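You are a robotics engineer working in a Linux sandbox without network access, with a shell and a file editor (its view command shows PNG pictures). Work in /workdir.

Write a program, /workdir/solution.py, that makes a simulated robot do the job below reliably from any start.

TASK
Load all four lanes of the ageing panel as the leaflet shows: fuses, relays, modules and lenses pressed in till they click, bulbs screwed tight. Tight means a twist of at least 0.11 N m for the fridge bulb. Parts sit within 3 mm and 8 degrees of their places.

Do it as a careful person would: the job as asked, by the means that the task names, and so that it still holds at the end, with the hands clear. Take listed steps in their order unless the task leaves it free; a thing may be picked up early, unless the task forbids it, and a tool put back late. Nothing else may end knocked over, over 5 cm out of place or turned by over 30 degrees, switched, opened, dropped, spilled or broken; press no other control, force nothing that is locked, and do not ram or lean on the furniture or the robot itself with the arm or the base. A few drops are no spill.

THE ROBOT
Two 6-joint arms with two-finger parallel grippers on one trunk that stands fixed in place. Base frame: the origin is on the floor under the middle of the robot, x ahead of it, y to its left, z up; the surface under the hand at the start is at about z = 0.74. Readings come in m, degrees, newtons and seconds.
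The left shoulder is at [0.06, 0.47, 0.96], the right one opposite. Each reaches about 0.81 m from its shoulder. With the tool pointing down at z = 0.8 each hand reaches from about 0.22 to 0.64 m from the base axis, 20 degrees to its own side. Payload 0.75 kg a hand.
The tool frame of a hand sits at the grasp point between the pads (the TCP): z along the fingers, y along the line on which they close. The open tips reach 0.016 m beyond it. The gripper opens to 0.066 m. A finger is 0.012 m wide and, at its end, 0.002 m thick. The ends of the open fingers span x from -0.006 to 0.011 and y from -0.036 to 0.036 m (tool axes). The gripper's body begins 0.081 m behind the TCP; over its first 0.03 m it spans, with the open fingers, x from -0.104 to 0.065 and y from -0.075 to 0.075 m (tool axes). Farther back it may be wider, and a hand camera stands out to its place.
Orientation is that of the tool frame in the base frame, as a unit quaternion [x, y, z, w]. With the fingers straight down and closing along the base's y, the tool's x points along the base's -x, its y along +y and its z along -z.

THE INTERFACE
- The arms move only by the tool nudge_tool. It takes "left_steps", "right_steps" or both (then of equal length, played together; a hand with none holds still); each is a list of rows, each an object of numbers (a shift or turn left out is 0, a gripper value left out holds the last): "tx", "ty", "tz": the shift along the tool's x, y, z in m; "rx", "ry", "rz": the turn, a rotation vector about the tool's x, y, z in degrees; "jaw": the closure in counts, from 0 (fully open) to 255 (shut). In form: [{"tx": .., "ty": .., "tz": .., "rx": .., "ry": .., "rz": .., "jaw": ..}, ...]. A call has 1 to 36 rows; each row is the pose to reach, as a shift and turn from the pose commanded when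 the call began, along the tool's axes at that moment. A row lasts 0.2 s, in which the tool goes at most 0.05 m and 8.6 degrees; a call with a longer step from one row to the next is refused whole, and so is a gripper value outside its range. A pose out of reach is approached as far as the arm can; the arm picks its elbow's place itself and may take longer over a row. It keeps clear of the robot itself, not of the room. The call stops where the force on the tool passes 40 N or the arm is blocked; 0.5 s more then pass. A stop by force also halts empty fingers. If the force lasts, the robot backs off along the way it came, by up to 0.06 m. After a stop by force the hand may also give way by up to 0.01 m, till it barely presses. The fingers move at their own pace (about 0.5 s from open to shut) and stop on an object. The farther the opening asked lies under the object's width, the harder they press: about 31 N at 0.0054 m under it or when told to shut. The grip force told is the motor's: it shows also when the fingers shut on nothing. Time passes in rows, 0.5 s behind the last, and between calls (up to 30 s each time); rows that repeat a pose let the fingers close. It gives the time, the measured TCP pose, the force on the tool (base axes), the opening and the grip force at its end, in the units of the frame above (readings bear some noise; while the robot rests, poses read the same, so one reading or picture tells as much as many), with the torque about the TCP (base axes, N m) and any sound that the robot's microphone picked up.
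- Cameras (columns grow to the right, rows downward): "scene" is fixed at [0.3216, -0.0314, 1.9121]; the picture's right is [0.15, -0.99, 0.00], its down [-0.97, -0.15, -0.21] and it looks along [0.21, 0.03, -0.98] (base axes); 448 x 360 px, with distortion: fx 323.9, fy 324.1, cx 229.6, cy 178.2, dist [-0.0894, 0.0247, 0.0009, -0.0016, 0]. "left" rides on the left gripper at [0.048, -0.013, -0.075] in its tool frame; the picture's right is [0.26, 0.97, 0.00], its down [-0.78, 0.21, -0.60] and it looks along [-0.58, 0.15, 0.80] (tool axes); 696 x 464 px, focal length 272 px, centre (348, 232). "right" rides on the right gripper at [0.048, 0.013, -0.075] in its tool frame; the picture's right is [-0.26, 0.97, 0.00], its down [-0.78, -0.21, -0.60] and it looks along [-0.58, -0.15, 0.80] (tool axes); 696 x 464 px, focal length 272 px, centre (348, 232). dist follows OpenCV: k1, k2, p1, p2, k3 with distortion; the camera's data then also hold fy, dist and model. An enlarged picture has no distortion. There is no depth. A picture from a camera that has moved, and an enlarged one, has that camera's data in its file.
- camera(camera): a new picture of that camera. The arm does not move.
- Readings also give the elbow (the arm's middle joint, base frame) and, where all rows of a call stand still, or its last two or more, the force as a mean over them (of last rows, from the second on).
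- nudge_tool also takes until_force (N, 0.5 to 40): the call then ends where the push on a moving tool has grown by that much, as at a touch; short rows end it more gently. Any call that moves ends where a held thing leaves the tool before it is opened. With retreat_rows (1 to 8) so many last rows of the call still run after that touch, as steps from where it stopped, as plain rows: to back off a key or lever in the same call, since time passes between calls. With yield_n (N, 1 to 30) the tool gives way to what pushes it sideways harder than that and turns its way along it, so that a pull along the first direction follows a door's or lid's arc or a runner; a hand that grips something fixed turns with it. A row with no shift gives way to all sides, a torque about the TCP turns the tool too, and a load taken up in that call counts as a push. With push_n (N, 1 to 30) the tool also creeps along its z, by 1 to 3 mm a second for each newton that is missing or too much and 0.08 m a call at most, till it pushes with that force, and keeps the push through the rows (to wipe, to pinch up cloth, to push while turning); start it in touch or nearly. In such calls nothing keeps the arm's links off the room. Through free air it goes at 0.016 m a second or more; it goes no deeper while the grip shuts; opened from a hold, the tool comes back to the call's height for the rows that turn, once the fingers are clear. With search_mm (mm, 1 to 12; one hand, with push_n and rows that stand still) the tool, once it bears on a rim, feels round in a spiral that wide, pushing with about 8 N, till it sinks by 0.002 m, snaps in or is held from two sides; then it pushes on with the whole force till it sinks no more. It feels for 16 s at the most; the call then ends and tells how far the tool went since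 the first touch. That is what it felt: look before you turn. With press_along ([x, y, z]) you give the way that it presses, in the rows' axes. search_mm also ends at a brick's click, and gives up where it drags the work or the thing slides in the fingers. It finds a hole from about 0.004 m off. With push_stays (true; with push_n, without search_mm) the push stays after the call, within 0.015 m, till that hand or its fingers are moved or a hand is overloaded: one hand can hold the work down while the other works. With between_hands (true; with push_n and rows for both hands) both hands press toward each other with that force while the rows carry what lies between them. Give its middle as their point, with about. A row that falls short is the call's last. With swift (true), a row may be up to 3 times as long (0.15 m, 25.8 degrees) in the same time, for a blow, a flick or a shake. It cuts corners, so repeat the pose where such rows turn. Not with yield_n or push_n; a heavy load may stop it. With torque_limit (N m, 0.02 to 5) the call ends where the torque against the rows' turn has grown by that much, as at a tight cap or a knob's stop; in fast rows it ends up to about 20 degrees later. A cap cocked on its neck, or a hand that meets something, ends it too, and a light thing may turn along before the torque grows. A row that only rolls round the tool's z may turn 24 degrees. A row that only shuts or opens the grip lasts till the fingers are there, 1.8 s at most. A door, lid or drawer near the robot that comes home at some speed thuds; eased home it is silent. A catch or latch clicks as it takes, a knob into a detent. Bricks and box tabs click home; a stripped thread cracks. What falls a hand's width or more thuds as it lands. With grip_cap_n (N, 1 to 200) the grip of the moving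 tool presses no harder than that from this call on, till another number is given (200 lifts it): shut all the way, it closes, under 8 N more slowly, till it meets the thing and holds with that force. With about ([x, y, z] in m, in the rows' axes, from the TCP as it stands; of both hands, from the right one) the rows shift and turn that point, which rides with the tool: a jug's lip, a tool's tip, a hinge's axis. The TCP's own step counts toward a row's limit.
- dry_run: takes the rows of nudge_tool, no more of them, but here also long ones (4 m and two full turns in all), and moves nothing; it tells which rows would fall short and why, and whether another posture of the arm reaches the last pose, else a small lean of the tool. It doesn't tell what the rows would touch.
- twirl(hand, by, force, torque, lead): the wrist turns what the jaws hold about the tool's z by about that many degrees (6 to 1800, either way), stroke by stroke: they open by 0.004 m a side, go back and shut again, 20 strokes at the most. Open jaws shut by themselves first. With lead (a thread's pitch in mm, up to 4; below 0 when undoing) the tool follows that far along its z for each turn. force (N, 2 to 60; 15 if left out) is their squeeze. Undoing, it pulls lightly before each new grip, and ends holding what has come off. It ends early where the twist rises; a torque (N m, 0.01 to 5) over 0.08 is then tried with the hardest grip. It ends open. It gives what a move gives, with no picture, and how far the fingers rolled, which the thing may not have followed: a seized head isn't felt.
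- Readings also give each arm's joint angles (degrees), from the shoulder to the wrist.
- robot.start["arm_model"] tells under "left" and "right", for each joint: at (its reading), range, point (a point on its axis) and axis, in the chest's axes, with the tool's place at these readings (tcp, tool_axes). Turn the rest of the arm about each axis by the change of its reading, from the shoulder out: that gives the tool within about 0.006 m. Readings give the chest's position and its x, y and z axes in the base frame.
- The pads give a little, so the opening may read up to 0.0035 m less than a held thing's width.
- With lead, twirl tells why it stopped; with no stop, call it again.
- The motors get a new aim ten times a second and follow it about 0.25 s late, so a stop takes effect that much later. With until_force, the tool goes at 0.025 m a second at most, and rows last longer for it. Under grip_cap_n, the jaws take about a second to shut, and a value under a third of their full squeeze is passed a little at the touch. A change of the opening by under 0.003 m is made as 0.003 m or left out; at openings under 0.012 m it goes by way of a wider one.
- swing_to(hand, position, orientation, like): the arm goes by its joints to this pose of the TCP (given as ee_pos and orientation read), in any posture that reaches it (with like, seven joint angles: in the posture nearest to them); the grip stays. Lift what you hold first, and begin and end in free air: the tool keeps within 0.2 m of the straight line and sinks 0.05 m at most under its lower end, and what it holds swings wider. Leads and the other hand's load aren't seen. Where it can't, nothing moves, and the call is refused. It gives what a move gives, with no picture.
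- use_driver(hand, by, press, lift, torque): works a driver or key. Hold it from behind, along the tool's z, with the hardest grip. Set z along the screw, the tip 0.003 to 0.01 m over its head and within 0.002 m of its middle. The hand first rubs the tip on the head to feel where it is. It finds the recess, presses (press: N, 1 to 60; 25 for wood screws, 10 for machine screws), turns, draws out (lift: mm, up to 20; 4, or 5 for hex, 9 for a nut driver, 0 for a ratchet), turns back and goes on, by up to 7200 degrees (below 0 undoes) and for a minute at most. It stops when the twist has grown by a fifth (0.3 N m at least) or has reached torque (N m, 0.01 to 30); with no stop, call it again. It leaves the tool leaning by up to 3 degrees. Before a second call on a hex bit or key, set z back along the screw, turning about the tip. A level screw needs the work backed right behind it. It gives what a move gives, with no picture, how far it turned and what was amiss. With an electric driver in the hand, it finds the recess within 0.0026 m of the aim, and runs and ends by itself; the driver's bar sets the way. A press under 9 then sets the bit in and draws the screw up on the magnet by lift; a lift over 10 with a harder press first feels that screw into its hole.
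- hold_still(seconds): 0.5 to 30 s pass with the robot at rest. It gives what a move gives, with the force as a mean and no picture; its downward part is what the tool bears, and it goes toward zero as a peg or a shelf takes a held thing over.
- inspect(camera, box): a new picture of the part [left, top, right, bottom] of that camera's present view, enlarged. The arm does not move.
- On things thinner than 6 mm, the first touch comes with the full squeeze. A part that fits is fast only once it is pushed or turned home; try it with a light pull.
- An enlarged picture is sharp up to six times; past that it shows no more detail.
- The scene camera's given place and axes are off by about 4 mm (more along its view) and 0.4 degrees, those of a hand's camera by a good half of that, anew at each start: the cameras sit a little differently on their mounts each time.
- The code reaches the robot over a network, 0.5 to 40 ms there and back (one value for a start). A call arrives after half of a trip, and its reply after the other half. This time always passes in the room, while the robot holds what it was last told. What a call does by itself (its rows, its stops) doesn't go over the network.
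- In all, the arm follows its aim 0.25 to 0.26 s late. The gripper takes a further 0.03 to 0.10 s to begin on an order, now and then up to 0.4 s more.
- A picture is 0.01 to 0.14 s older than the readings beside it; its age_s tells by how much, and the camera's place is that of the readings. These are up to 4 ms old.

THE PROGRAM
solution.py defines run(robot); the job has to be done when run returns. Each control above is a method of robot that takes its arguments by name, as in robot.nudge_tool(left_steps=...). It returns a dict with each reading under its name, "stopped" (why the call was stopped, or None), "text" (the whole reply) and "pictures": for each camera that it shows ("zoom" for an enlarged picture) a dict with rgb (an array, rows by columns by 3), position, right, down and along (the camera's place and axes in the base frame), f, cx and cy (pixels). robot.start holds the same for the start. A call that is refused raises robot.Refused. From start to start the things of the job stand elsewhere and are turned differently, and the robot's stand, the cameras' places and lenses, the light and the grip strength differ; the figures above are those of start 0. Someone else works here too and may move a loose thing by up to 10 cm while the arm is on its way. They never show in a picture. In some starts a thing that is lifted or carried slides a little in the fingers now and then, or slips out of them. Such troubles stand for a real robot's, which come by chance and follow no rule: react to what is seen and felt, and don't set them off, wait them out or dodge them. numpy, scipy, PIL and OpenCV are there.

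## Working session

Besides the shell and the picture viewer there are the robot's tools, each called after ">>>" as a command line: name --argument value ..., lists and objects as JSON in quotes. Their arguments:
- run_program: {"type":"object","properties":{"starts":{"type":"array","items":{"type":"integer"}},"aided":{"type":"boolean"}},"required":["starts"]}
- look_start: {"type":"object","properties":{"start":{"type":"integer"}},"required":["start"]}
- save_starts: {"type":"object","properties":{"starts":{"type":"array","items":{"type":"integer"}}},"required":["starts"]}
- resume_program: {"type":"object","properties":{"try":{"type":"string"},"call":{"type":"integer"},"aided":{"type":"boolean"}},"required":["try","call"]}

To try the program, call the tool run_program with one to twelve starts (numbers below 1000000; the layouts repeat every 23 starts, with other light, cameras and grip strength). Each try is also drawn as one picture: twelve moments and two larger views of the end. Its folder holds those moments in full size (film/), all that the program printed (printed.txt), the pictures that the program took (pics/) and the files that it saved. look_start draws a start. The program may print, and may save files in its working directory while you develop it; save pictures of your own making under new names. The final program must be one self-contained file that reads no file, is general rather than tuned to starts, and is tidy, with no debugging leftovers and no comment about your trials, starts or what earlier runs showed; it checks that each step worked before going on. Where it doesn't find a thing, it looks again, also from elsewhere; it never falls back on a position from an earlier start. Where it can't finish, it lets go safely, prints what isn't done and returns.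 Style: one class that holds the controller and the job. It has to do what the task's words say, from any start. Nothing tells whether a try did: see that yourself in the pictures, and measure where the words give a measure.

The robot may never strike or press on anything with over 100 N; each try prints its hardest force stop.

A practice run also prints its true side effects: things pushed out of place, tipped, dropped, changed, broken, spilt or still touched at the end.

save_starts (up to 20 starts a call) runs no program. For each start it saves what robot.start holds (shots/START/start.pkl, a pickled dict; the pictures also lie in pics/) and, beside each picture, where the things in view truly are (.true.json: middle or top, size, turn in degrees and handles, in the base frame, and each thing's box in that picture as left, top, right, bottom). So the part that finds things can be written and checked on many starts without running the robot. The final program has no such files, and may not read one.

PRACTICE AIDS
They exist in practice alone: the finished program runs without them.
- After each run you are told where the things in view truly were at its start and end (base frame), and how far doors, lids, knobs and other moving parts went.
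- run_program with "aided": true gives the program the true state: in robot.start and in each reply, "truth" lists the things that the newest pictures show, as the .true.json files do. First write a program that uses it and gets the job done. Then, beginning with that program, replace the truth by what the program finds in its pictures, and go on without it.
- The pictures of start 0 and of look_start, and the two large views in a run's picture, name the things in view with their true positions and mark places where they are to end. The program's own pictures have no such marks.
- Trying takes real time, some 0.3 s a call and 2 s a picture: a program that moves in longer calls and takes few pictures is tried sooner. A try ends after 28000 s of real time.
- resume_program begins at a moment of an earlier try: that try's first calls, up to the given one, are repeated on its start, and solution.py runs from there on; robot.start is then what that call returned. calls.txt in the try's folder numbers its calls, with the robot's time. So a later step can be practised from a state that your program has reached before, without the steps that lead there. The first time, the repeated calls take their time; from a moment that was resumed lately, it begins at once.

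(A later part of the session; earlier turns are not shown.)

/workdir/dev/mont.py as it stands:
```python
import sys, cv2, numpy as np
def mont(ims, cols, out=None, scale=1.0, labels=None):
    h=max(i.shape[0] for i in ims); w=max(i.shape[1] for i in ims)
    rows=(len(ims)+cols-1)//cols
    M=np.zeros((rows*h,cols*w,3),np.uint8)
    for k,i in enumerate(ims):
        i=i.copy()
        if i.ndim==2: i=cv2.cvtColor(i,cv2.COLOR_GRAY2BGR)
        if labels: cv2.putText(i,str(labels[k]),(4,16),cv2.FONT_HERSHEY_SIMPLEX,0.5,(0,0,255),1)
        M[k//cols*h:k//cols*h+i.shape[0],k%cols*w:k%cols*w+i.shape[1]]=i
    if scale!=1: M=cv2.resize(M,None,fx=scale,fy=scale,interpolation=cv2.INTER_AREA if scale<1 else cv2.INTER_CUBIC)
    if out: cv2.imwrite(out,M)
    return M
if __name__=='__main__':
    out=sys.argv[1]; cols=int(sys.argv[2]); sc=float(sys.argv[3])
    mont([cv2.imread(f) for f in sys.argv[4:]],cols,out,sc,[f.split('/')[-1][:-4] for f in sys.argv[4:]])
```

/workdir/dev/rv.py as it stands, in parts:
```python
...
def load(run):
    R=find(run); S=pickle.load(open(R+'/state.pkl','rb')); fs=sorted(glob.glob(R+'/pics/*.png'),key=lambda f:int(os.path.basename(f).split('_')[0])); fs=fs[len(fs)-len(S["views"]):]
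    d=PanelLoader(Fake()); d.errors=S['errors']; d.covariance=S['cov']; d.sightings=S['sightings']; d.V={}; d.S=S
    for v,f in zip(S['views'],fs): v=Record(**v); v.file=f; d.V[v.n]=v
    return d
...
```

```bash
cd /workdir; cat src/d_core.py
```

```text
# The unknowns of the calibration: the panel's pose, the scene camera's error and each arm's errors.
PANEL, SCENE = slice(0, 6), slice(6, 12)
ARM = {hand: Record(joints=slice(k, k + 6), shift=slice(k + 6, k + 9), mount=slice(k + 9, k + 15))
       for hand, k in (("left", 12), ("right", 27))}
ARM_SPREAD = np.r_[np.array([1.2, 0.6, 0.6, 3, 1.2, 3]) * DEG, [MM] * 3, mm_deg(2, 0.2)]
SPREAD = np.r_[mm_deg((15, 15, 0.3), (0.02, 0.02, 1.0)), mm_deg((4, 4, 8), 0.4), ARM_SPREAD, ARM_SPREAD]
PANEL_GUESS = pose(p=(0.535, -0.1, TABLE_Z + 0.0245))
PARK = {"left": tool((0.3, 0.42, 0.93), -10), "right": tool((0.3, -0.42, 0.93), 10)}
ASIDE = {"left": tool((0.27, 0.5, 1.0)), "right": tool((0.08, -0.69, 1.0), -85)}
LOOKOUTS = {"left": [tool((0.42, 0.25, 0.92), -20, 0), tool((0.56, 0.25, 0.93), -20, 25), tool((0.42, 0.1, 0.92), -50, 5)],
            "right": [tool((0.42, -0.4, 0.92), 0, 0), tool((0.58, -0.42, 0.92), 0, 15), tool((0.42, -0.15, 0.92), 30, 0)]}
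STATIONS = [(0.35, 0.0), (0.35, -0.06), (0.35, 0.06), (0.31, -0.03), (0.35, -0.12), (0.31, 0.1), (0.35, 0.14),
            (0.35, -0.2), (0.35, 0.22)]
OFFSETS = np.array([0, -1.2, 1.2, 0, -2.2, 2.2]) * MM
GAP = 0.011
REGRASP = 6.0
BULB_GRIP = 15


class PanelLoader:
    """Drives both arms and does the job."""

    def __init__(self, robot):
        self.robot = robot
        self.reading = robot.start
        self.aim = {hand: self.read_pose(hand) for hand in SIDE}
        self.errors = np.zeros(len(SPREAD))
        self.covariance = np.diag(SPREAD ** 2)
        self.sightings = []
        self.panel_shape = panel_model()
        self.drift = {hand: np.zeros(6) for hand in SIDE}
        self.parked = set()
        self.parts, self.racks, self.mirages = [], [], []
        self.held = None

    # ------------------------------------------------------------ where things truly are

    def read_pose(self, hand):
        return pose(Rotation.from_quat(self.reading[hand + "_orientation"]).as_matrix(), self.reading[hand + "_ee_pos"])

    def read_joints(self, hand):
        q = ik(hand, self.read_pose(hand))
        return np.delete(self.reading[hand + "_joint angles"], 2) * DEG if q is None else q

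    def opening(self, hand):
        return self.reading[hand + "_grip_width"]

    def hand_pose(self, hand, q=None):
        """The tool's true pose at these joint readings, or at the present ones."""
        q = self.read_joints(hand) if q is None else q
        return shifted(fk(hand, q + self.errors[ARM[hand].joints]), self.errors[ARM[hand].shift])

    def joints_for(self, hand, T):
        """The joint readings at which the tool truly has this pose."""
        q = ik(hand, shifted(T, -self.errors[ARM[hand].shift]))
        return None if q is None else q - self.errors[ARM[hand].joints]

    def mount(self, hand):
        return MOUNT[hand] @ exp6(self.errors[ARM[hand].mount])

    def panel_pose(self):
        return PANEL_GUESS @ exp6(self.errors[PANEL])

    def camera_pose(self, view):
        """The true pose of a view's camera, and how it depends on the calibration."""
        J = np.zeros((6, len(SPREAD)))
        if view.camera == "scene":
            J[:, SCENE] = np.eye(6)
            return view.given @ exp6(self.errors[SCENE]), J
        arm = ARM[view.camera]
        T = self.hand_pose(view.camera, view.q) @ self.mount(view.camera)
        into_camera = np.kron(np.eye(2), T[:3, :3].T)
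        J[:, arm.joints] = into_camera @ jacobian(view.camera, view.q + self.errors[arm.joints], T[:3, 3])
        J[:, arm.shift] = into_camera[:, :3]
        J[:, arm.mount] = np.eye(6)
        return T, J

    def expected(self, view, thing):
        """Where the panel or the fingers should lie in a view's frame, and how that depends on the calibration."""
        if thing == "fingers":
            J = np.zeros((6, len(SPREAD)))
            J[:, ARM[view.camera].mount] = -np.eye(6)
            return inv(self.mount(view.camera)), J
        camera, J = self.camera_pose(view)
        T, J = inv(camera) @ self.panel_pose(), -J
        J[:, PANEL] = adjoint(T)
        return T, J

    def doubt(self, J):
        """The spread of a pose in a camera's frame that depends on the calibration in this way."""
        return np.linalg.cholesky(J @ self.covariance @ J.T + np.diag(mm_deg(0.3, 0.12) ** 2))

    def recalibrate(self):
        """Refits the calibration to all sightings of the panel and the fingers."""
        for _ in range(2):
            H, g = np.diag(SPREAD ** -2.0), -self.errors / SPREAD ** 2
            for s in self.sightings:
                T, J = self.expected(s.view, s.thing)
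                miss = log6(s.T @ inv(T))
                weight = s.info / (1 + miss @ s.info @ miss / 25)
                H += J.T @ weight @ J
                g += J.T @ weight @ miss
            self.covariance = np.linalg.inv(H)
            self.errors = self.errors + self.covariance @ g

    def sight(self, view, thing, others=()):
        """Finds the panel or the fingers in a view and lets that improve the calibration."""
        guess, J = self.expected(view, thing)
        shape = view.fingers[0][0] if thing == "fingers" else self.panel_shape
        found = fit(view, shape, guess, self.doubt(J), others)
        if found.share < 0.4 or found.count < 60:
            return None
        info = np.linalg.solve(np.eye(6) + found.info * mm_deg(0.15, 0.06) ** 2, found.info)
        place = Record(camera=view.camera, given=view.given, q=view.q)
        self.sightings.append(Record(view=place, thing=thing, T=found.T, info=info))
        self.recalibrate()
        view.T = self.camera_pose(view)[0]
        return found

    def look(self, camera, window=None):
        """A new picture, or an enlarged part of one, with the camera's true pose."""
        if window is None:
            picture = self.robot.camera(camera=camera)["pictures"][camera]
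        else:
            picture = self.robot.inspect(camera=camera, box=window)["pictures"]["zoom"]
        rgb = np.asarray(picture["rgb"], np.float32)
        axes = Rotation.from_matrix(np.transpose([picture[k] for k in ("right", "down", "along")])).as_matrix()
        view = Record(camera=camera, rgb=rgb, size=np.array(rgb.shape[1::-1]), f=picture["f"],
                      centre=np.array([picture["cx"], picture["cy"]]) - 0.5, given=pose(axes, picture["position"]),
                      q=None, fingers=[])
        if camera in SIDE:
            view.q = self.read_joints(camera)
            view.fingers = [(finger_model(self.opening(camera)), inv(self.mount(camera)))]
        view.T = self.camera_pose(view)[0]
        view.tones = balance(view)
        return view

    def look_down_at(self, point, half):
        """An enlarged picture from the scene camera that shows so much to each side of a point."""
        picture = self.robot.start["pictures"]["scene"]
        p = np.array([picture[k] for k in ("right", "down", "along")]) @ (np.asarray(point) - picture["position"])
        size = np.array(picture["rgb"].shape[1::-1])
        reach = np.minimum(half / p[2] * picture["f"] * size / size.min(), size / 2)
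        middle = np.clip(p[:2] / p[2] * picture["f"] + [picture["cx"], picture["cy"]], reach, size - reach)
        return self.look("scene", [int(v) for v in np.r_[middle - reach, middle + reach]])

    # ------------------------------------------------------------ moving

    def swing(self, hand, T):
        """Goes by the joints to a pose in free air; this also makes the commanded pose known."""
        q = self.joints_for(hand, T)
        q = q - sag(hand, q)
        aim = fk(hand, q)
        self.reading = self.robot.swing_to(hand=hand, position=aim[:3, 3].tolist(),
                                           orientation=Rotation.from_matrix(aim[:3, :3]).as_quat().tolist(),
                                           like=(np.insert(q, 2, 0) / DEG).tolist())
        self.aim[hand] = aim

    def send(self, hand, aims, opening=None, **options):
        """Plays commanded poses in one call."""
        rows = []
        for aim in aims:
            step = log6(inv(self.aim[hand]) @ aim) / [1, 1, 1, DEG, DEG, DEG]
            rows.append(dict(zip(("tx", "ty", "tz", "rx", "ry", "rz"), step.tolist())))
            if opening is not None:
                rows[-1]["jaw"] = float(np.clip(255 * (1 - opening / JAW_SPAN), 0, 255))
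        self.reading = self.robot.nudge_tool(**{hand + "_steps": rows}, **options)
        self.aim[hand] = self.read_pose(hand) if self.reading["stopped"] else aims[-1]
        return self.reading

    def drive(self, hand, aims, opening=None, **options):
        """Plays joint aims, given as the readings in the middle of the joints' friction."""
        poses = [self.aim[hand]]
        for q in aims:
            poses += between(poses[-1], fk(hand, q - sag(hand, q) - self.drift[hand]), 0.048, 8.4 * DEG)
        for k in range(1, len(poses), 36):
            if self.send(hand, poses[k:k + 36], opening, **options)["stopped"]:
                break
        return self.reading

    def lead(self, hand):
        """How far each joint's aim lies ahead of it."""
        q, aim = self.read_joints(hand), ik(hand, self.aim[hand])
        return np.zeros(6) if aim is None else aim + sag(hand, q) + self.drift[hand] - q

    def follow(self, hand, path, opening=None, **options):
        """Runs through joint readings, each aim led ahead by the joints' friction."""
        self.drift[hand] *= 0.5
        last, heading, aims = self.read_joints(hand), np.clip(self.lead(hand) / FRICTION, -1, 1), []
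        for q in path:
            heading = np.clip(heading + (q - last) / (0.15 * DEG), -1, 1)
            aims.append(q + FRICTION * heading)
            last = q
        return self.drive(hand, aims, opening, **options)

    def move(self, hand, *stops, step=0.02, opening=None, **options):
        """Takes the tool in straight lines through true poses."""
        poses = [self.hand_pose(hand)]
        for stop in stops:
            poses += between(poses[-1], stop, step, 6 * DEG)
        return self.follow(hand, [self.joints_for(hand, T) for T in poses[1:] + poses[-1:]], opening, **options)

    def leads_for(self, hand, change):
        """Leads that take up the friction of the joints that are to turn; the others rest within theirs."""
        resting = np.clip(self.lead(hand), -0.7 * FRICTION, 0.7 * FRICTION) * [0, 1, 0, 0, 0, 0]
        return np.where(np.abs(change) > 0.03 * DEG, np.sign(change) * FRICTION, resting)

    def turn_joints(self, hand, change):
        """Turns joints by a little, and learns from the outcome how far their aims have drifted."""
        start = self.read_joints(hand)
        self.drive(hand, [start + change + self.leads_for(hand, change)] * 2)
        turned, lead = self.read_joints(hand) - start, self.lead(hand)
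        due = np.where(np.abs(turned) > 0.35 * FRICTION, np.sign(turned) * FRICTION, np.clip(lead, -FRICTION, FRICTION))
        self.drift[hand] += np.clip(due - lead, -0.4 * DEG, 0.4 * DEG)

    def joint_change(self, hand, point, miss, limits):
        """A change of the joints that makes up for a miss of a point on the tool, by as few heavy ones as will do."""
        q = self.read_joints(hand)
        J = jacobian(hand, q, apply(fk(hand, q), point)) / limits[:, None]
        for joints in ([0, 3, 4, 5], [0, 1, 3, 4, 5], range(6)):
            change, part = np.zeros(6), J[:, joints]
            change[joints] = np.linalg.solve(part.T @ part + np.eye(len(joints)) / (1.5 * DEG) ** 2,
                                             part.T @ (miss / limits))
            if np.abs(J @ change - miss / limits).max() < 0.7:
                break
        return change

    def align(self, hand, T, point, within, height, tries=8):
        """Brings a point that rides with the tool to its place; returns what is left of the miss."""
        limits = np.r_[within, within, height, 1.3 * DEG, 1.3 * DEG, within / 0.04]
        for attempt in range(tries + 1):
            now = self.hand_pose(hand)
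            miss = np.r_[apply(T, point) - apply(now, point), rotvec(T[:3, :3] @ now[:3, :3].T)]
            self.note("al", miss)
            if attempt == tries or (np.abs(miss) < limits * (1 + 0.1 * attempt)).all():
                return miss
            self.turn_joints(hand, 0.8 * self.joint_change(hand, point, miss, limits))

    def lower(self, hand, point, free, depth, force):
        """Sinks a point on the tool straight through a free stretch, then on to a depth with a light push."""
        q = self.read_joints(hand)
        J = jacobian(hand, q, apply(fk(hand, q), point))
        change, shoulder = np.zeros(6), np.eye(6)[1]
        change[[0, 1, 4]] = np.linalg.solve(J[:3, [0, 1, 4]], -free * UP)
        start = q + self.leads_for(hand, change)
        further = shoulder * ((free - depth) / J[2, 1] - J[2, 1] * force / STIFFNESS[1])
        return self.drive(hand, [start + change * t for t in (0, 0.5, 1)]
                          + [start + change + further * t for t in (0.3, 0.65, 1, 1)])

    def relax(self, hand):
        """Aims at the pose that the tool has, so that it presses on nothing."""
        self.drift[hand] *= 0.5
        self.drive(hand, [self.read_joints(hand)] * 2)

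    def set_jaws(self, hand, opening, **options):
        return self.send(hand, [self.aim[hand]], opening, **options)

    def rise(self, hand, height):
        return self.move(hand, shifted(self.hand_pose(hand), height * UP), step=0.008)

    def travel(self, hand, T, opening=None):
        """Goes by the joints to a pose, hopping over the things on the way."""
        self.parked.discard(hand)
        start, end = self.read_joints(hand), self.joints_for(hand, T)
        points = hand_points(self.opening(hand), opening or self.opening(hand))
        if self.held:
            points = np.vstack([points, apply(self.held.T, np.vstack(self.held.kind.shape.ends))])
        heights = cv2.dilate(relief(self.things()), np.ones((15, 15)))
        reach = np.array([0.6, 0.6, 0.45, 0.12, 0.2, 0.12])
        n = int(np.linalg.norm((end - start) * reach) / (0.025 if self.held else 0.035)) + 2
        poses = [self.hand_pose(hand, q) for q in np.linspace(start, end, n)]
        need = np.array([max(0.0, 0.015 - clearance(heights, points, at)) for at in poses])
        apart = np.abs(np.arange(n) - np.arange(n)[:, None])
        lifts = (need - 0.012 * np.maximum(apart - 1, 0)).max(1)
        way = [shifted(at, lift * UP) for at, lift in zip(poses, lifts)]
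        way = between(poses[0], way[0], 0.012, 1) + way + way[-1:] + between(way[-1], T, 0.01, 1)
        path = [q for q in (self.joints_for(hand, at) for at in way) if q is not None]
        return self.follow(hand, path, opening)

    def park(self, hand):
        if hand not in self.parked:
            self.travel(hand, PARK[hand])
            self.parked.add(hand)

    def calibrate(self, hand):
        """Looks at the panel from several sides."""
        stands = {"right": [(-110, -90, 150, 0, 15), (-60, -150, 110, 70, 25), (-30, 20, 90, 10, 45),
                            (-110, 70, 75, 0, 25), (-20, 0, 80, 90, 35), (-60, -130, 80, -25, 20)],
                  "left": [(-100, 150, 150, -20, 25), (-20, 180, 110, -90, 30), (-30, 130, 100, -10, 48),
                           (20, 150, 90, -50, 45)]}[hand]
        for x, y, z, yaw, lean in stands:
            self.swing(hand, self.panel_pose() @ tool(np.array([x, y, z]) * MM, yaw, lean))
            view = self.look(hand)
            self.sight(view, "panel", view.fingers)
            self.sight(view, "fingers", [(self.panel_shape, inv(view.T) @ self.panel_pose())])
```

```bash
cd /workdir; cat src/e_job.py src/x_dev.py dev/e14.py dev/sum.sh
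```

```text
    # ------------------------------------------------------------ finding the parts

    def things(self, but=None):
        """Shapes and poses of the panel, the racks and the parts that aren't in a hand."""
        parts = [(part.kind.shape, part.T) for part in self.parts if part is not but and part is not self.held]
        return [(self.panel_shape, self.panel_pose()), *self.racks, *parts]

    def on_panel(self, point):
        return (np.abs(apply(inv(self.panel_pose()), point)[:2]) < [0.112, 0.16]).all()

    def detect(self, view, centre=None, half=np.inf):
        """The parts that a view shows standing on the table, within so far of a point."""
        fits, fixed = [], [(self.panel_shape, self.panel_pose())]
        for kind in KINDS:
            for uv in patches(view, kind)[:12]:
                p = on_level(view, uv[None], TABLE_Z + 1.3 * kind.rests[0].height)[0]
                inside = centre is None or np.abs(p - centre)[:2].max() < half
                if inside and over_table(p) and not self.on_panel(p) and ((uv > 20) & (uv < view.size - 20)).all():
                    fits.append(examine(view, kind, uv, [way for way in kind.rests if way.R[2, 2] > 0.9], fixed))
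        return [found for found in fits if found and found.share > 0.5 and found.score > 0.9]

    def overviews(self):
        """Batches of fits: from the scene camera, then from one stand of a hand's camera after another."""
        for hand in SIDE:
            self.travel(hand, ASIDE[hand])
            self.parked.add(hand)
        tiles = [np.array([x, y, TABLE_Z]) for x in (0.32, 0.52, 0.72) for y in (-0.6, -0.4, -0.2, 0, 0.2, 0.4)]
        yield [found for p in tiles for found in self.detect(self.look_down_at(p, 0.15), p, 0.115)]
        for hand, stands in LOOKOUTS.items():
            for stand in stands:
                self.travel(hand, stand, JAW_SPAN)
                yield self.detect(self.look(hand))
            self.park(hand)

    def survey(self):
        """Finds the loose parts anew, looking on from elsewhere while some are missing."""
        fixed, fits = [part for part in self.parts if part.socket is not None], []
        for batch in self.overviews():
            fits += batch
            self.parts = list(fixed)
            for found in sorted(fits, key=lambda found: -found.score):
                known = [part.T for part in self.parts] + [T for kind, T in self.mirages if kind is found.kind]
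                wanted = sum(step.count(found.kind) for step in LEAFLET)
                if (sum(part.kind is found.kind for part in self.parts) < wanted
                        and all(np.linalg.norm((T - found.T)[:2, 3]) > 0.02 for T in known)):
                    self.parts.append(Record(kind=found.kind, T=found.T, rack=found.rack, socket=None, home=False))
            if len(self.parts) == sum(map(len, LEAFLET)):
                break
        for part in self.parts:
            if part.rack and all(np.linalg.norm((T - part.T)[:2, 3]) > 0.02 for _, T in self.racks):
                self.racks.append((part.rack, part.T))

    def find_again(self, view, part):
        """Improves a loose part's pose from a hand's camera; false if it isn't there."""
        tilt = 0
        if self.on_panel(part.T[:3, 3]):
            self.sight(view, "panel", in_camera(view, self.things()[1:]))
            tilt = 2
        spread = spread_at(pose(p=part.T[:3, 3]), (4, 4, 1.3), (tilt, tilt, 0 if is_round(part.kind, part.T) else 5))
        found = lay_part(view, part.kind, part.T, spread, self.things(but=part))
        self.note("find", part, found, part.T)
        if found.share < 0.4 or found.score < 0.7:
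            return False
        part.T = found.T
        return True

    def find_held(self, view, hand, slack=1.0):
        """Improves the held part's pose in the tool's frame."""
        part, at = self.held, self.hand_pose(hand)
        T = at @ part.T
        spread = spread_at(pose(at[:3, :3], T[:3, 3]), (slack, 0.4, slack), (0.8, 2.5 * slack, 0.8))
        found = lay_part(view, part.kind, T, spread, self.things())
        self.note("held", part, found, T)
        if found.share > 0.35:
            part.T = inv(at) @ found.T
        return found

    # ------------------------------------------------------------ choosing grasps

    def seat(self, kind, lane):
        return pose(p=kind.seat + [0, LANES[lane] * MM, 0])

    def holds(self, kind, T, heights, wanted=True):
        """For each hand and grasp: what it costs to hold a part at this pose, and the part's best turn for it."""
        costs = np.full((len(SIDE), len(kind.grasps), len(kind.turns)), np.inf)
        for k, turn in enumerate(kind.turns):
            tools = T @ turn @ kind.grasps
            fitting = (np.abs(tools[:, 2, 1]) < 0.13) & (tools[:, 2, 2] < -0.48) & (tools[:, 2, 0] < 0.35)
            for h, g in np.argwhere(fitting & np.broadcast_to(wanted, costs.shape[:2])):
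                hand, at, width = list(SIDE)[h], tools[g], kind.widths[g]
                cost = awkwardness(self.joints_for(hand, at))
                if cost < np.inf:
                    cost = max(cost, awkwardness(self.joints_for(hand, shifted(at, 0.03 * UP))))
                if cost < np.inf:
                    room = clearance(heights, hand_points(width, width + GAP), at)
                    lean = np.arcsin(-at[2, 0]) / DEG
                    costs[h, g, k] = (cost + ((lean - 15) / 28) ** 2 + width / 0.03 + max(0, 1 - room / (3 * MM))
                                      if room > 0 else np.inf)
        return Record(T=T, cost=costs.min(2), turn=costs.argmin(2), socket=None)

    def stations(self, part, lane, heights, tumble):
        """Poses in which a part may be put down to be taken anew, each with its socket if it is one."""
        kind, others = part.kind, [other for other in self.parts if other is not part]
        if kind in (FUSE, BULB):
            taken = [lane] + [other.socket for other in others if other.kind is kind]
            for socket in set(range(len(LANES))) - set(taken):
                yield shifted(self.panel_pose() @ self.seat(kind, socket), kind.perch * UP), socket
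        spots = [np.array([x, y, 0]) for x, y in STATIONS]
        around = np.c_[grid(*[np.linspace(-0.045, 0.045, 13)] * 2), np.zeros(169)]
        spots = [p for p in spots if height_at(heights, p + around).max() < TABLE_Z + MM][:3]
        for p in spots:
            for way in kind.rests:
                if way.rack is None and (tumble or way.R[2, 2] > 0.9 and kind is not FUSE):
                    for yaw in np.arange(0, 360, 30):
                        yield pose(rz(yaw * DEG) @ way.R, p + (TABLE_Z + way.height) * UP), None

    def plan(self, part, lane):
        """The first carry of the cheapest way from where a part lies to its seat."""
        kind, heights = part.kind, relief(self.things(but=part))
        start = self.holds(kind, part.T, heights)
        goal = self.holds(kind, self.panel_pose() @ self.seat(kind, lane), heights)
        goal.socket, goal.rest = lane, 0.0
        stops, best = [goal], (start.cost + goal.cost).min()
        for tumble in (False, True):
            if best < (np.inf if tumble else 2 * REGRASP):
                break
            stops = [goal]
            for T, socket in self.stations(part, lane, heights, tumble):
                stops.append(self.holds(kind, T, heights, tumble | np.isfinite(start.cost) | np.isfinite(goal.cost)))
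                stops[-1].socket, stops[-1].rest = socket, np.inf
            costs, rests = np.array([stop.cost for stop in stops]), np.array([stop.rest for stop in stops])
            for _ in range(3 if tumble else 1):
                onward = (costs + rests[:, None, None]).min(0)
                rests[1:] = (costs[1:] + onward).min((1, 2)) + REGRASP
            for stop, rest in zip(stops, rests):
                stop.rest = rest
            best = (start.cost + costs + rests[:, None, None]).min()
        if best == np.inf:
            return None
        stop = min(stops, key=lambda stop: (start.cost + stop.cost).min() + stop.rest)
        h, g = np.unravel_index((start.cost + stop.cost).argmin(), start.cost.shape)
        return Record(part=part, hand=list(SIDE)[h], grasp=kind.grasps[g], width=kind.widths[g], cost=best,
                      turn=kind.turns[start.turn[h, g]], to=stop.T @ kind.turns[stop.turn[h, g]], socket=stop.socket)

    # ------------------------------------------------------------ handling

    def holding(self, carry):
        return abs(self.opening(carry.hand) - carry.width + 0.001) < 0.004

    def pick(self, carry):
        """Takes a part and lifts it; false if it wasn't there or didn't stay in the fingers."""
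        hand, part = carry.hand, carry.part
        for other in set(SIDE) - {hand}:
            self.park(other)
        top = apply(part.T, np.vstack(part.kind.shape.ends))[:, 2].max()
        T = part.T @ carry.turn @ carry.grasp
        self.travel(hand, shifted(T, (top - apply(T, TIP)[2] + 0.016) * UP), min(carry.width + GAP, JAW_SPAN))
        if not self.find_again(self.look(hand), part):
            return False
        T = part.T @ carry.turn @ carry.grasp
        self.move(hand, shifted(T, (self.hand_pose(hand) - T)[2, 3] * UP), shifted(T, 2 * MM * UP), step=0.006)
        self.align(hand, T, TIP, 1.2 * MM, 0.8 * MM)
        self.set_jaws(hand, 0, grip_cap_n=BULB_GRIP if part.kind is BULB else 200)
        if not self.holding(carry):
            return False
        lying = inv(self.hand_pose(hand)) @ part.T @ carry.turn
        pitch = rotvec(lying[:3, :3] @ carry.grasp[:3, :3])[1]
        part.T = pose(ry(pitch) @ carry.grasp[:3, :3].T, lying[:3, 3] * [1, 0, 1])
        self.held, part.rack, part.socket = part, None, None
        self.find_held(self.look(hand), hand)
        self.rise(hand, 0.028 if part.kind is BULB else 0.015)
        return self.holding(carry)

    def release(self, carry):
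        """Lets go and lifts the hand clear."""
        hand, part = carry.hand, self.held
        self.relax(hand)
        part.T, self.held = self.hand_pose(hand) @ part.T, None
        self.set_jaws(hand, min(carry.width + GAP, JAW_SPAN))
        top = apply(part.T, np.vstack(part.kind.shape.ends))[:, 2].max()
        self.rise(hand, top - apply(self.hand_pose(hand), TIP)[2] + 0.015)

    def put_down(self, carry):
        """Sets the held part on the table."""
        hand, part = carry.hand, self.held
        self.travel(hand, shifted(carry.to @ inv(part.T), 0.012 * UP))
        if not self.holding(carry):
            return False
        self.find_held(self.look(hand), hand, 2)
        over = shifted(carry.to @ inv(part.T), 0.005 * UP)
        self.move(hand, over, step=0.005)
        height = 0.005 - self.align(hand, over, part.T[:3, 3], 4 * MM, 3 * MM)[2]
        self.lower(hand, part.T[:3, 3], height, height + MM, 1)
        self.release(carry)
        part.T = pose(carry.to[:3, :3], np.r_[part.T[:2, 3], carry.to[2, 3]])
        return self.find_again(self.look(hand), part)

    def measure(self, carry, slack=1.0):
        """From one picture: where the held part sits in the hand, and where its seat lies."""
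        hand, part = carry.hand, self.held
        view = self.look(hand)
        others = in_camera(view, self.things()[1:] + [(part.kind.shape, self.hand_pose(hand) @ part.T)])
        found = self.sight(view, "panel", others)
        self.find_held(view, hand, slack)
        panel = view.T @ found.T if found else self.panel_pose()
        seat = panel @ self.seat(part.kind, carry.socket)
        return min((seat @ turn for turn in part.kind.turns), key=lambda T: np.abs(T - carry.to)[:3, :3].sum())

    def insert(self, carry):
        """Brings the held part into its socket, as far as it goes under a light push."""
        hand, part, kind = carry.hand, self.held, self.held.kind
        foot = -kind.half[2] * UP
        seat = self.panel_pose() @ pose(carry.to[:3, :3], self.seat(kind, carry.socket)[:3, 3])
        self.travel(hand, shifted(seat @ inv(part.T), (kind.rim + 0.014) * UP))
        for attempt, offset in enumerate(OFFSETS):
            if not self.holding(carry):
                return False
            seat = self.measure(carry, 2 if attempt == 0 else 1)
            heading = -self.hand_pose(hand)[:3, 0] * [1, 1, 0]
            over = shifted(seat @ inv(part.T), (kind.rim + 0.003) * UP + offset * heading / np.linalg.norm(heading))
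            self.move(hand, shifted(over, MM * UP), step=0.005)
            height = 0.003 - self.align(hand, over, apply(part.T, foot), 0.45 * MM, 1.5 * MM)[2]
            self.lower(hand, apply(part.T, foot), height + MM, height + kind.rim - kind.perch, 2)
            off = inv(self.measure(carry)) @ self.hand_pose(hand) @ part.T
            self.note("off", log6(off))
            if off[2, 3] + np.abs(off[2, :2]) @ kind.half[:2] < (kind.rim + kind.perch) / 2:
                return True
            self.rise(hand, 0.012)
        return False

    def press(self, hand):
        """Pushes down till a click is heard, with the arm's give taken into account."""
        q = self.read_joints(hand)
        J = jacobian(hand, q, apply(fk(hand, q), TIP))[:3]
        way = self.aim[hand][:3, :3].T @ J @ (-J[2] / STIFFNESS)
        reply = self.send(hand, [self.aim[hand]] * 3, push_n=27, search_mm=2,
                          press_along=(way / np.linalg.norm(way)).tolist())
        return "snap" in reply["text"]

    def is_home(self, hand, part):
        """Looks whether a part that was let go lies in its seat, and how far over it."""
        view = self.look(hand)
        found = self.sight(view, "panel", in_camera(view, self.things()[1:]))
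        seat = (view.T @ found.T if found else self.panel_pose()) @ self.seat(part.kind, part.socket)
        seat = min((seat @ turn for turn in part.kind.turns), key=lambda T: np.abs(T - part.T)[:3, :3].sum())
        found = lay_part(view, part.kind, seat, spread_at(seat, (0.5, 0.5, 2), (3, 3, 1)), self.things(but=part))
        self.note("home", part, found, seat)
        part.T = found.T
        return log6(inv(seat) @ found.T)

    def install(self, kind, lane):
        """Gets one part into its seat."""
        for _ in range(6):
            loose = [part for part in self.parts if part.kind is kind and not part.home]
            loose.sort(key=lambda part: (part.socket is None, np.linalg.norm(part.T[:2, 3] - STATIONS[0])))
            carry = next(filter(None, (self.plan(part, lane) for part in loose)), None)
            self.note("plan", carry)
            if carry is None or not self.pick(carry):
                return False
            part = carry.part
            if carry.socket is None:
                self.put_down(carry)
                continue
            if not self.insert(carry):
                return False
            if carry.socket != lane:
                self.release(carry)
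                part.socket = carry.socket
                continue
            if kind is BULB:
                return carry
            clicked = self.press(carry.hand)
            self.note("clicked", clicked)
            self.release(carry)
            part.socket, part.home = lane, True
            self.is_home(carry.hand, part)
            return True

# ================= development only
import pickle, time, os
np.set_printoptions(precision=3, suppress=True, linewidth=220)
LOGF = None
VIEWS = []
def log(*a):
    global LOGF
    if LOGF is None: LOGF = open('dev.txt', 'w')
    print(*a, file=LOGF, flush=True)
def md(v): return (np.asarray(v) / mm_deg(1, 1)).round(2)
def extra(r):
    skip = ('left', 'right', 'chest', 'time')
    return ' / '.join(l for l in r['text'].split('\n') if not l.startswith(skip) or 'joints allow' not in l and ':' not in l[:24])
class Spy:
    def __init__(s, robot): s.r = robot; s.start = robot.start; s.Refused = robot.Refused; s.n = 0
    def __getattr__(s, name):
        def f(**k):
            r = getattr(s.r, name)(**k); s.n += 1; s.last = r
            if name not in ('camera', 'inspect'):
                h = k.get('hand') or ('left' if 'left_steps' in k else 'right')
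                o = {a: (np.round(b, 3).tolist() if isinstance(b, list) else b) for a, b in k.items() if 'steps' not in a and a not in ('hand', 'position', 'orientation', 'like')}
                log('   #%d' % s.n, name[:2], h[0], len(k.get(h + '_steps', [])), o or '', 't', r['time'], 'p', *(np.array(r[h + '_ee_pos']) * 1e3).round(1), 'F', *np.round(r[h + '_force']).astype(int), 'M', *r[h + '_moment'], 'w', round(r[h + '_grip_width'] * 1e3, 1), r[h + '_grip_force'], extra(r))
            return r
        return f
class Dev(PanelLoader):
    def __init__(s, robot): super().__init__(Spy(robot))
    def look(s, camera, window=None):
        v = super().look(camera, window); v.n = s.robot.n
        VIEWS.append({k: a for k, a in vars(v).items() if k not in ('rgb', 'fingers', 'tones')} | {'opening': s.opening(camera) if camera in SIDE else 0, 'tag': getattr(s, 'tag', ''), 'truth': s.robot.last.get('truth')})
        return v
    def sight(s, view, thing, others=()):
        g = s.expected(view, thing)[0]; f = super().sight(view, thing, others)
        if f: VIEWS[-1].setdefault('fits', []).append(Record(edge=f.edge))
        log('   sight', view.n, thing, None if f is None else ('%.2f %d' % (f.share, f.count), md(log6(f.T @ inv(g)))))
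        return f
    def note(s, what, *a):
        if what in ('find', 'held', 'home'):
            p, f, T = a; log('  ', what, p.kind.name, '%.2f %.2f' % (f.share, f.like), md(np.r_[(f.T - T)[:3, 3], rotvec(f.T[:3, :3] @ T[:3, :3].T)]), 'at', (f.T[:3, 3] * 1e3).round(1), [(t['centre'], t['yaw'], t['tilt']) for t in VIEWS[-1]['truth'] or [] if p.kind.name in t['name'] and np.linalg.norm(t['centre'] - f.T[:3, 3]) < 0.022] or '')
            VIEWS[-1].setdefault('fits', []).append(Record(edge=f.edge))
        elif what == 'plan':
            c = a[0]
            if c is None: return log('PLAN none')
            ang = lambda T: 'yaw %.0f lean %.0f q %s' % (np.arctan2(-T[0, 1], T[1, 1]) / DEG, np.arcsin(-T[2, 0]) / DEG, (s.joints_for(c.hand, T) / DEG).round().astype(int).tolist())
            log('PLAN', c.part.kind.name, c.hand, 'cost %.1f' % c.cost, 'from', c.part.T[:3, 3], ang(c.part.T @ c.turn @ c.grasp), 'to', c.socket, c.to[:3, 3], ang(c.to @ c.grasp))
        else: log('  ', what, *[md(x) if isinstance(x, np.ndarray) and x.shape == (6,) else x for x in a])
    def save(s):
        pickle.dump(dict(views=VIEWS, errors=s.errors, cov=s.covariance, sightings=s.sightings, parts=[dict(vars(p), kind=KINDS.index(p.kind), rack=p.rack is not None) for p in s.parts]), open('state.pkl', 'wb'))
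    def begin(s, hands=SIDE):
        for h in SIDE: s.swing(h, ASIDE[h]); s.parked.add(h)
        s.sight(s.look_down_at(PANEL_GUESS[:3, 3], 0.19), 'panel')
        for h in hands:
            s.calibrate(h); s.swing(h, ASIDE[h])
        log('errors', s.errors / SPREAD, 'sd', np.sqrt(np.diag(s.covariance)) / SPREAD); log('panel', log6(s.panel_pose()) * 1e3)
    def lag(s, h):
        q = s.read_joints(h); return ((q - ik(h, s.aim[h]) - sag(h, q)) / DEG).round(2)
    def truth(s, name):
        return [t for t in s.robot.start['truth'] if t['name'] == name]

def run(robot):
    d=Dev(robot)
    try: go(d)
    finally: d.save()
def go(d):
    d.begin(); d.survey(); log([(p.kind.name,p.T[:2,3].round(3).tolist()) for p in d.parts])
    for step in LEAFLET[:4]:
        for lane in (2,0):
            log('=====',step[lane].name,lane)
            if not d.install(step[lane],lane):
                print('failed',step[lane].name,lane)
                if d.held: return
#!/bin/sh
# condensed log of a run directory (default: the last)
R=${1:-$(ls -d /workdir/runs/* | tail -1)}
python3 - $R <<'P'
import sys,re
al=[];n=''
for l in open(sys.argv[1]+'/dev.txt').read().split('=====',1)[-1].split('\n'):
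    l=re.sub(r' +',' ',l.strip()).replace('[ ','[')
    if l.startswith('#'):
        n=l.split()[0]
        m=re.search(r' w [\d.]+ [\d.]+ (.+)',l)
        if m: print(n,re.search(r't [\d.]+',l).group(),re.search(r'F [-\d ]+',l).group(),m.group(1).replace('; the commanded pose is now the measured one','').replace('tool went since the first touch','went')[:170])
        continue
    if l.startswith('al '): al.append(l[3:]); continue
    if al: print(n,'al',len(al)-1,al[0].split(']')[0][:20],'->',al[-1]); al=[]
    if l.startswith('sight') and 'None' not in l or l.startswith('held') and float(re.search(r'\d\.\d\d',l).group())>0.55 and max(abs(float(x)) for x in re.search(r'\[([^\]]*)\]',l).group(1).split())<1: continue
    print(n,re.sub(r' q \[[^\]]*\]','',l)[:170])
P
```

View /workdir/start0/pics/000_scene.png

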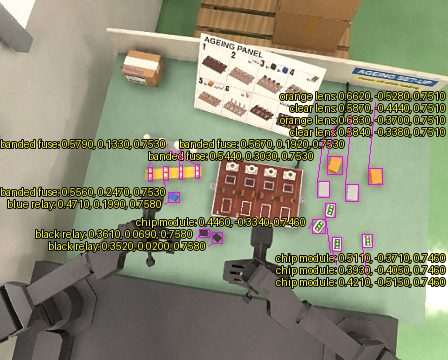

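```bash
cd /workdir; dev/sum.sh | head -80; cat dev/rv.py dev/embed.py; ls runs/025_start0 runs/025_start0/pics | head -60; python3 -c "
import json
d=json.load(open('shots/0/pics/000_scene.true.json'))
for t in (d if isinstance(d,list) else d['things']): print({k:v for k,v in t.items() if k!='box'})
" | cut -c1-260
```

```text
 fuse 2
 PLAN fuse left cost 13.8 from [0.576 0.131 0.753] yaw 12 lean 40 to 0 [0.518 0.003 0.778] yaw -90 lean 40
#60 find fuse 0.79 0.42 [1.17 -0.77 0.44 -0. 0. 0.19] at [577.5 130.4 753.7] [([0.579, 0.133, 0.753], 12.0, 9)]
#65 al 2 [-0.7 0.96 -4.45 0.2 -> [1.32 -0.97 0.29 -0.19 -0.38 0.24]
#76 al 5 [-2.72 0.77 -4.8 0.2 -> [-0.15 0.4 -0.57 -0.41 0.17 0. ]
#76 off [-0.16 2.89 5.81 0.28 0.05 -0.41]
#87 al 6 [0.59 -0.47 0.99 0.0 -> [0.23 -0.67 0.09 0.07 0.11 0.04]
#87 off [-0.14 0.23 6.03 0.68 0.41 -0.41]
#100 al 8 [-1.73 0.63 -3.11 0. -> [-0.05 -1.03 0.14 -0.11 -0.46 0.08]
#100 off [-0.19 3.23 5.66 0.58 0.43 -0.42]
#106 al 1 [0.33 0.74 -0.24 0.2 -> [0.24 -0.15 0.03 -0.1 0.09 -0.03]
#106 off [-0.25 1.46 5.9 0.69 0.69 -0.51]
#119 al 8 [-1.66 0.58 -4.98 0. -> [-0.3 2.31 -1.4 0.3 -0.02 -0.34]
#119 off [-0.18 2.6 6.24 0.8 0.32 -0.17]
#125 al 1 [-0.28 1.41 -3.26 0. -> [-0.12 0.35 -0.6 0.04 0.25 -0.18]
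#125 off [-0.09 3.4 6. 0.32 0.82 -0.46]
#127 
import sys,glob,os; sys.path.insert(0,os.path.dirname(__file__))
from lib import *
from mont import mont
def find(run):
    if os.path.isdir(str(run)): return run
    if run in('last',None): return sorted(glob.glob('/workdir/runs/*'))[-1]
    a=str(run).split(':'); return sorted(glob.glob('/workdir/runs/%03d_*%s'%(int(a[0]),'start'+a[1] if len(a)>1 else '')))[-1]
class Fake:
    def __init__(s): s.start=pickle.load(open('/workdir/shots/0/start.pkl','rb'))
def load(run):
    R=find(run); S=pickle.load(open(R+'/state.pkl','rb')); fs=sorted(glob.glob(R+'/pics/*.png'),key=lambda f:int(os.path.basename(f).split('_')[0])); fs=fs[len(fs)-len(S["views"]):]
    d=PanelLoader(Fake()); d.errors=S['errors']; d.covariance=S['cov']; d.sightings=S['sightings']; d.V={}; d.S=S
    for v,f in zip(S['views'],fs): v=Record(**v); v.file=f; d.V[v.n]=v
    return d
def get(d,n,final=True):
    v=Record(**vars(d.V[n])); v.rgb=cv2.imread(v.file)[...,::-1].astype(np.float32)
    v.fingers=[(finger_model(v.opening),inv(d.mount(v.camera)))] if v.camera in SIDE else []
    if final: v.T=d.camera_pose(v)[0]
    v.tones=balance(v)
    return v
def draw(view,res,scale=1):
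    im=np.clip(view.rgb[...,::-1],0,255).astype(np.uint8).copy()
    if scale!=1: im=cv2.resize(im,None,fx=scale,fy=scale,interpolation=cv2.INTER_CUBIC)
    for r in res:
        uv=(r.edge.uv+0.5)*scale-0.5
        for p,h in zip(uv,getattr(r.edge,'hit',np.zeros(len(uv)))):
            cv2.circle(im,(int(p[0]*16),int(p[1]*16)),14,(255,255,0) if h else (255,0,255),-1,cv2.LINE_AA,4)
    return im
if __name__=='__main__':
    # rv.py run cols scale [crop] n n n
    d=load(sys.argv[1]); a=sys.argv[4:]; crop=a and a[0]=='c'; a=a[1:] if crop else a; ims=[]; ns=[]
    for n in map(int,a):
        n=min(d.V,key=lambda k:abs(k-n-0.1)); im=cv2.imread(d.V[n].file); ns.append(n)
        if crop and d.V[n].camera in SIDE: im=im[40:340,148:548]
        ims.append(im)
    mont(ims,int(sys.argv[2]),'/workdir/v/a.png',float(sys.argv[3]),ns)
import sys,base64,zlib; sys.path.insert(0,'/workdir/dev')
from rv import *
S=pickle.load(open(find(sys.argv[1])+'/state.pkl','rb')); S['views']=[]
print('import base64,zlib\nOLD=pickle.loads(zlib.decompress(base64.b64decode(%r)))'%base64.b64encode(zlib.compress(pickle.dumps(S))))
print("def restore(d): d.errors=OLD['errors']; d.covariance=OLD['cov']; d.sightings=OLD['sightings']")
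runs/025_start0:
calls.txt
dev.txt
film
film.png
pics
printed.txt
solution.py
state.pkl

runs/025_start0/pics:
000_left.json
000_left.png
000_right.json
000_right.png
000_scene.json
000_scene.png
004_zoom.json
004_zoom.png
006_left.json
006_left.png
008_left.json
008_left.png
011_left.json
011_left.png
013_left.json
013_left.png
017_right.json
017_right.png
020_right.json
020_right.png
022_right.json
022_right.png
024_right.json
024_right.png
027_right.json
027_right.png
029_right.json
029_right.png
034_zoom.json
034_zoom.png
035_zoom.json
035_zoom.png
036_zoom.json
036_zoom.png
037_zoom.json
037_zoom.png
038_zoom.json
038_zoom.png
039_zoom.json
039_zoom.png
040_zoom.json
040_zoom.png
041_zoom.json
041_zoom.png
042_zoom.json
042_zoom.png
044_zoom.json
044_zoom.png
045_zoom.json
{'name': 'banded fuse', 'centre': [0.544, 0.303, 0.753], 'size': [0.051, 0.014, 0.014], 'yaw': 12.0, 'tilt': 9, 'foot_top_z': [0.745, 0.761]}
{'name': 'banded fuse', 'centre': [0.556, 0.247, 0.753], 'size': [0.051, 0.014, 0.014], 'yaw': 12.0, 'tilt': 9, 'foot_top_z': [0.745, 0.761]}
{'name': 'banded fuse', 'centre': [0.567, 0.192, 0.753], 'size': [0.051, 0.014, 0.014], 'yaw': 12.0, 'tilt': 9, 'foot_top_z': [0.745, 0.761]}
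{'name': 'banded fuse', 'centre': [0.579, 0.133, 0.753], 'size': [0.051, 0.014, 0.014], 'yaw': 12.0, 'tilt': 9, 'foot_top_z': [0.745, 0.761]}
{'name': 'blue relay', 'centre': [0.349, 0.263, 0.758], 'size': [0.028, 0.022, 0.036], 'yaw': -117.0, 'tilt': 0, 'foot_top_z': [0.74, 0.776]}
{'name': 'black relay', 'centre': [0.361, 0.069, 0.758], 'size': [0.028, 0.022, 0.036], 'yaw': -86.0, 'tilt': 0, 'foot_top_z': [0.74, 0.776]}
{'name': 'black relay', 'centre': [0.352, 0.02, 0.758], 'size': [0.028, 0.022, 0.036], 'yaw': -123.0, 'tilt': 0, 'foot_top_z': [0.74, 0.776]}
{'name': 'blue relay', 'centre': [0.471, 0.199, 0.758], 'size': [0.028, 0.022, 0.036], 'yaw': -109.0, 'tilt': 0, 'foot_top_z': [0.74, 0.776]}
{'name': 'chip module', 'centre': [0.446, -0.334, 0.746], 'size': [0.026, 0.044, 0.013], 'yaw': -121.0, 'tilt': 0, 'foot_top_z': [0.74, 0.753]}
{'name': 'chip module', 'centre': [0.511, -0.371, 0.746], 'size': [0.026, 0.044, 0.013], 'yaw': -100.0, 'tilt': 0, 'foot_top_z': [0.74, 0.753]}
{'name': 'chip module', 'centre': [0.393, -0.405, 0.746], 'size': [0.026, 0.044, 0.013], 'yaw': -88.0, 'tilt': 0, 'foot_top_z': [0.74, 0.753]}
{'name': 'chip module', 'centre': [0.421, -0.515, 0.746], 'size': [0.026, 0.044, 0.013], 'yaw': -80.0, 'tilt': 0, 'foot_top_z': [0.74, 0.753]}
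{'name': 'clear lens', 'centre': [0.584, -0.338, 0.751], 'size': [0.036, 0.054, 0.023], 'yaw': -86.0, 'tilt': 0, 'foot_top_z': [0.74, 0.763]}
{'name': 'orange lens', 'centre': [0.683, -0.37, 0.751], 'size': [0.036, 0.054, 0.023], 'yaw': -106.0, 'tilt': 0, 'foot_top_z': [0.74, 0.763]}
{'name': 'clear lens', 'centre': [0.587, -0.444, 0.751], 'size': [0.036, 0.054, 0.023], 'yaw': -91.0, 'tilt': 0, 'foot_top_z': [0.74, 0.763]}
{'name': 'orange lens', 'centre': [0.662, -0.528, 0.751], 'size': [0.036, 0.054, 0.023], 'yaw': -76.0, 'tilt': 0, 'foot_top_z': [0.74, 0.763]}
```

```bash
cd /workdir; sed -n '/===== fuse 2/,$p' runs/025_start0/dev.txt | cut -c1-220 | head -70; python3 dev/rv.py 25 3 1.3 c 60 68 70 76 87 100
```

```text
===== fuse 2
PLAN fuse left cost 13.8 from [0.576 0.131 0.753] yaw 12 lean 40 q [44, 55, 68, -52, 44, 88] to 0 [0.518 0.003 0.778] yaw -90 lean 40 q [36, 60, 52, 41, 51, -78]
   #60 nu l 32  t 105.0 p 571.2 127.8 793.6 F -6 5 3 M 0.07 0.04 0.1 w 24.4 0.0 
   find fuse 0.79 0.42 [ 1.17 -0.77  0.44 -0.    0.    0.19] at [577.5 130.4 753.7] [([0.579, 0.133, 0.753], 12.0, 9)]
   #62 nu l 6  t 107.0 p 573.8 128.2 772.9 F -6 5 3 M 0.1 0.04 0.16 w 24.4 0.0 
   al [-0.7   0.96 -4.45  0.28  0.03  0.2 ]
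   #63 nu l 2  t 107.9 p 574.3 127.3 772.4 F -1 0 2 M 0.15 0.01 0.08 w 24.4 0.0 
   al [-1.25  1.9  -3.97  0.56  0.2   0.05]
   #64 nu l 2  t 108.8 p 571.9 130.0 768.2 F 1 -1 2 M -0.02 -0.01 -0.08 w 24.4 0.0 
   al [ 1.32 -0.97  0.29 -0.19 -0.38  0.24]
   #65 nu l 1 {'grip_cap_n': 200} t 109.8 p 571.9 130.6 768.1 F -2 2 3 M -0.17 -0.04 -0.12 w 12.8 31.1 
   held fuse 0.72 0.13 [ 0.09 -0.17  0.37  0.17 -0.1  -0.4 ] at [577.3 132.  754.1] [([0.579, 0.135, 0.753], 11.0, 8)]
   #67 nu l 3  t 111.1 p 570.3 130.8 779.1 F 7 -7 -6 M -0.11 -0.03 -0.14 w 12.8 30.7 
   #68 nu l 22  t 116.0 p 517.8 13.7 803.4 F 0 -1 3 M 0.06 0.1 -0.1 w 12.8 31.0 
   sight 69 panel ('0.78 701', array([ 0.59,  0.39, -0.11, -0.09,  0.11,  0.11]))
   held fuse 0.68 0.27 [ 0.07 -0.35 -0.17  0.23  0.17  0.13] at [518.5   3.2 795.6] [([0.521, 0.005, 0.795], -90.0, 8)]
   #70 nu l 4  t 118.0 p 520.5 13.0 796.0 F -3 2 2 M 0.11 0.1 -0.14 w 12.8 31.0 
   al [-2.72  0.77 -4.8   0.21  0.64  0.09]
   #71 nu l 2  t 118.9 p 517.7 14.3 791.5 F 2 -1 1 M 0.09 0.08 -0.1 w 12.8 30.8 
   al [ 0.31 -0.59 -0.24 -0.08 -0.04  0.33]
   #72 nu l 2  t 119.8 p 518.7 15.1 791.3 F -7 5 2 M -0.03 0.17 -0.06 w 12.8 30.9 
   al [-0.74 -1.51  0.05 -0.48  0.1   0.03]
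   #73 nu l 2  t 120.8 p 519.5 13.3 791.8 F 2 -2 0 M 0.1 0.06 -0.13 w 12.8 30.5 
   al [-1.7   0.32 -0.48 -0.25  0.42 -0.27]
   #74 nu l 2  t 121.7 p 517.4 13.7 791.4 F -1 1 0 M 0.01 -0.1 0.03 w 12.8 31.2 
   al [ 0.65 -0.1  -0.06 -0.48  0.    0.24]
   #75 nu l 2  t 122.6 p 518.1 13.2 791.9 F -6 6 1 M 0.1 0.08 -0.13 w 12.8 31.3 
   al [-0.15  0.4  -0.57 -0.41  0.17  0.  ]
   #76 nu l 7  t 124.5 p 518.1 11.4 788.9 F -9 8 7 M -0.1 -0.11 0.06 w 12.8 30.6 
   sight 77 panel ('0.68 609', array([ 0.46,  0.07,  0.07, -0.03,  0.06,  0.05]))
   held fuse 0.67 -0.01 [ 0.13 -0.75 -0.17 -0.34  0.11 -0.48] at [518.9  -0.  780.8] [([0.521, 0.003, 0.781], -90.0, 9)]
   off [-0.16  2.89  5.81  0.28  0.05 -0.41]
   #78 nu l 3  t 126.3 p 517.3 12.5 796.5 F 6 -4 -5 M -0.14 -0.11 0.1 w 12.8 30.3 
   sight 79 panel ('0.78 700', array([-0.04,  0.2 , -0.06, -0.04,  0.04, -0.02]))
   held fuse 0.71 -0.02 [-0.12  0.59  0.24  0.13  0.19  0.2 ] at [517.7   1.7 788.6] [([0.52, 0.004, 0.788], -90.0, 9)]
   #80 nu l 2  t 127.8 p 517.1 15.3 790.4 F 12 -8 -4 M 0.08 0.08 -0.14 w 12.8 31.1 
   al [ 0.59 -0.47  0.99  0.04 -0.08  0.02]
   #81 nu l 2  t 128.7 p 517.5 15.4 790.7 F 0 0 -4 M 0.05 0.02 -0.01 w 12.8 31.0 
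   al [ 0.22 -0.53  0.66  0.15 -0.12  0.13]
   #82 nu l 2  t 129.6 p 518.2 15.0 791.3 F 2 -3 -2 M 0.12 0.07 -0.1 w 12.8 30.9 
   al [-0.59 -0.15  0.07  0.12  0.15 -0.06]
   #83 nu l 2  t 130.6 p 517.5 14.1 792.2 F 8 -6 -3 M 0.08 -0.12 0.03 w 12.8 30.5 
   al [ 0.09  0.86 -0.92  0.55  0.08 -0.03]
   #84 nu l 2  t 131.5 p 517.5 14.1 792.2 F 8 -6 -3 M 0.02 -0.09 0.06 w 12.8 31.1 
   al [ 0.09  0.86 -0.92  0.55  0.08 -0.03]
   #85 nu l 2  t 132.4 p 517.5 15.8 790.9 F 3 0 -3 M -0.1 -0.08 0.17 w 12.8 31.5 
   al [ 0.12 -0.98  0.49  0.04  0.08 -0.04]
   #86 nu l 2  t 133.4 p 517.4 15.5 791.3 F 1 -1 -2 M 0.11 0.05 -0.05 w 12.8 31.2 
   al [ 0.23 -0.67  0.09  0.07  0.11  0.04]
   #87 nu l 7  t 135.3 p 517.7 14.2 789.4 F -6 5 6 M 0.08 -0.02 -0.19 w 12.8 30.8 
   sight 88 panel ('0.65 582', array([ 0.23,  0.13,  0.01, -0.01, -0.03, -0.01]))
   held fuse 0.70 -0.02 [ 0.17 -0.8  -0.27 -0.46  0.12 -0.25] at [518.7   2.5 781.2] [([0.521, 0.006, 0.781], -90.0, 10)]
   off [-0.14  0.23  6.03  0.68  0.41 -0.41]
   #89 nu l 3  t 137.0 p 516.7 16.4 795.6 F 3 -2 -5 M -0.09 -0.05 0.09 w 12.8 30.5 
   sight 90 panel ('0.73 660', array([ 0.1 ,  0.09, -0.15, -0.02,  0.03,  0.  ]))
   held fuse 0.67 -0.02 [0.01 0.21 0.07 0.12 0.18 0.04] at [517.4   5.  787.3] [([0.52, 0.008, 0.787], -90.0, 9)]
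   #91 nu l 2  t 138.4 p 519.4 12.5 794.7 F -8 7 2 M 0.0 0.12 -0.11 w 12.8 31.1 
   al [-1.73  0.63 -3.11  0.15  0.15  0.13]
   #92 nu l 2  t 139.4 p 519.5 13.5 793.1 F -3 2 0 M -0.11 -0.09 0.1 w 12.8 31.2 
   al [-1.81 -0.47 -1.43 -0.21  0.15  0.12]
   #93 nu l 2  t 140.3 p 518.5 13.3 792.6 F 1 -1 0 M -0.07 -0.05 0.07 w 12.8 31.2 
   al [-0.74 -0.31 -0.9  -0.36 -0.06  0.03]
   #94 nu l 2  t 141.2 p 518.4 13.4 792.4 F 0 -1 -1 M -0.08 -0.05 0.06 w 12.8 30.8 
   al [-0.65 -0.41 -0.69 -0.36 -0.06  0.03]
   #95 nu l 2  t 142.2 p 516.3 12.7 791.5 F -7 6 1 M -0.08 -0.13 0.12 w 12.8 30.9 
   al [ 1.69  0.21  0.27 -0.72 -0.58  0.05]
   #96 nu l 2  t 143.1 p 517.7 11.8 792.6 F 0 0 2 M 0.11 0.09 -0.15 w 12.8 31.0 
   al [ 0.09  1.19 -0.89 -0.36 -0.07  0.03]
   #97 nu l 2  t 144.0 p 517.9 15.1 790.0 F -4 3 1 M -0.13 -0.07 0.1 w 12.8 30.9 
   al [ 0.04 -2.2   1.78 -0.72 -0.63 -0.11]
```

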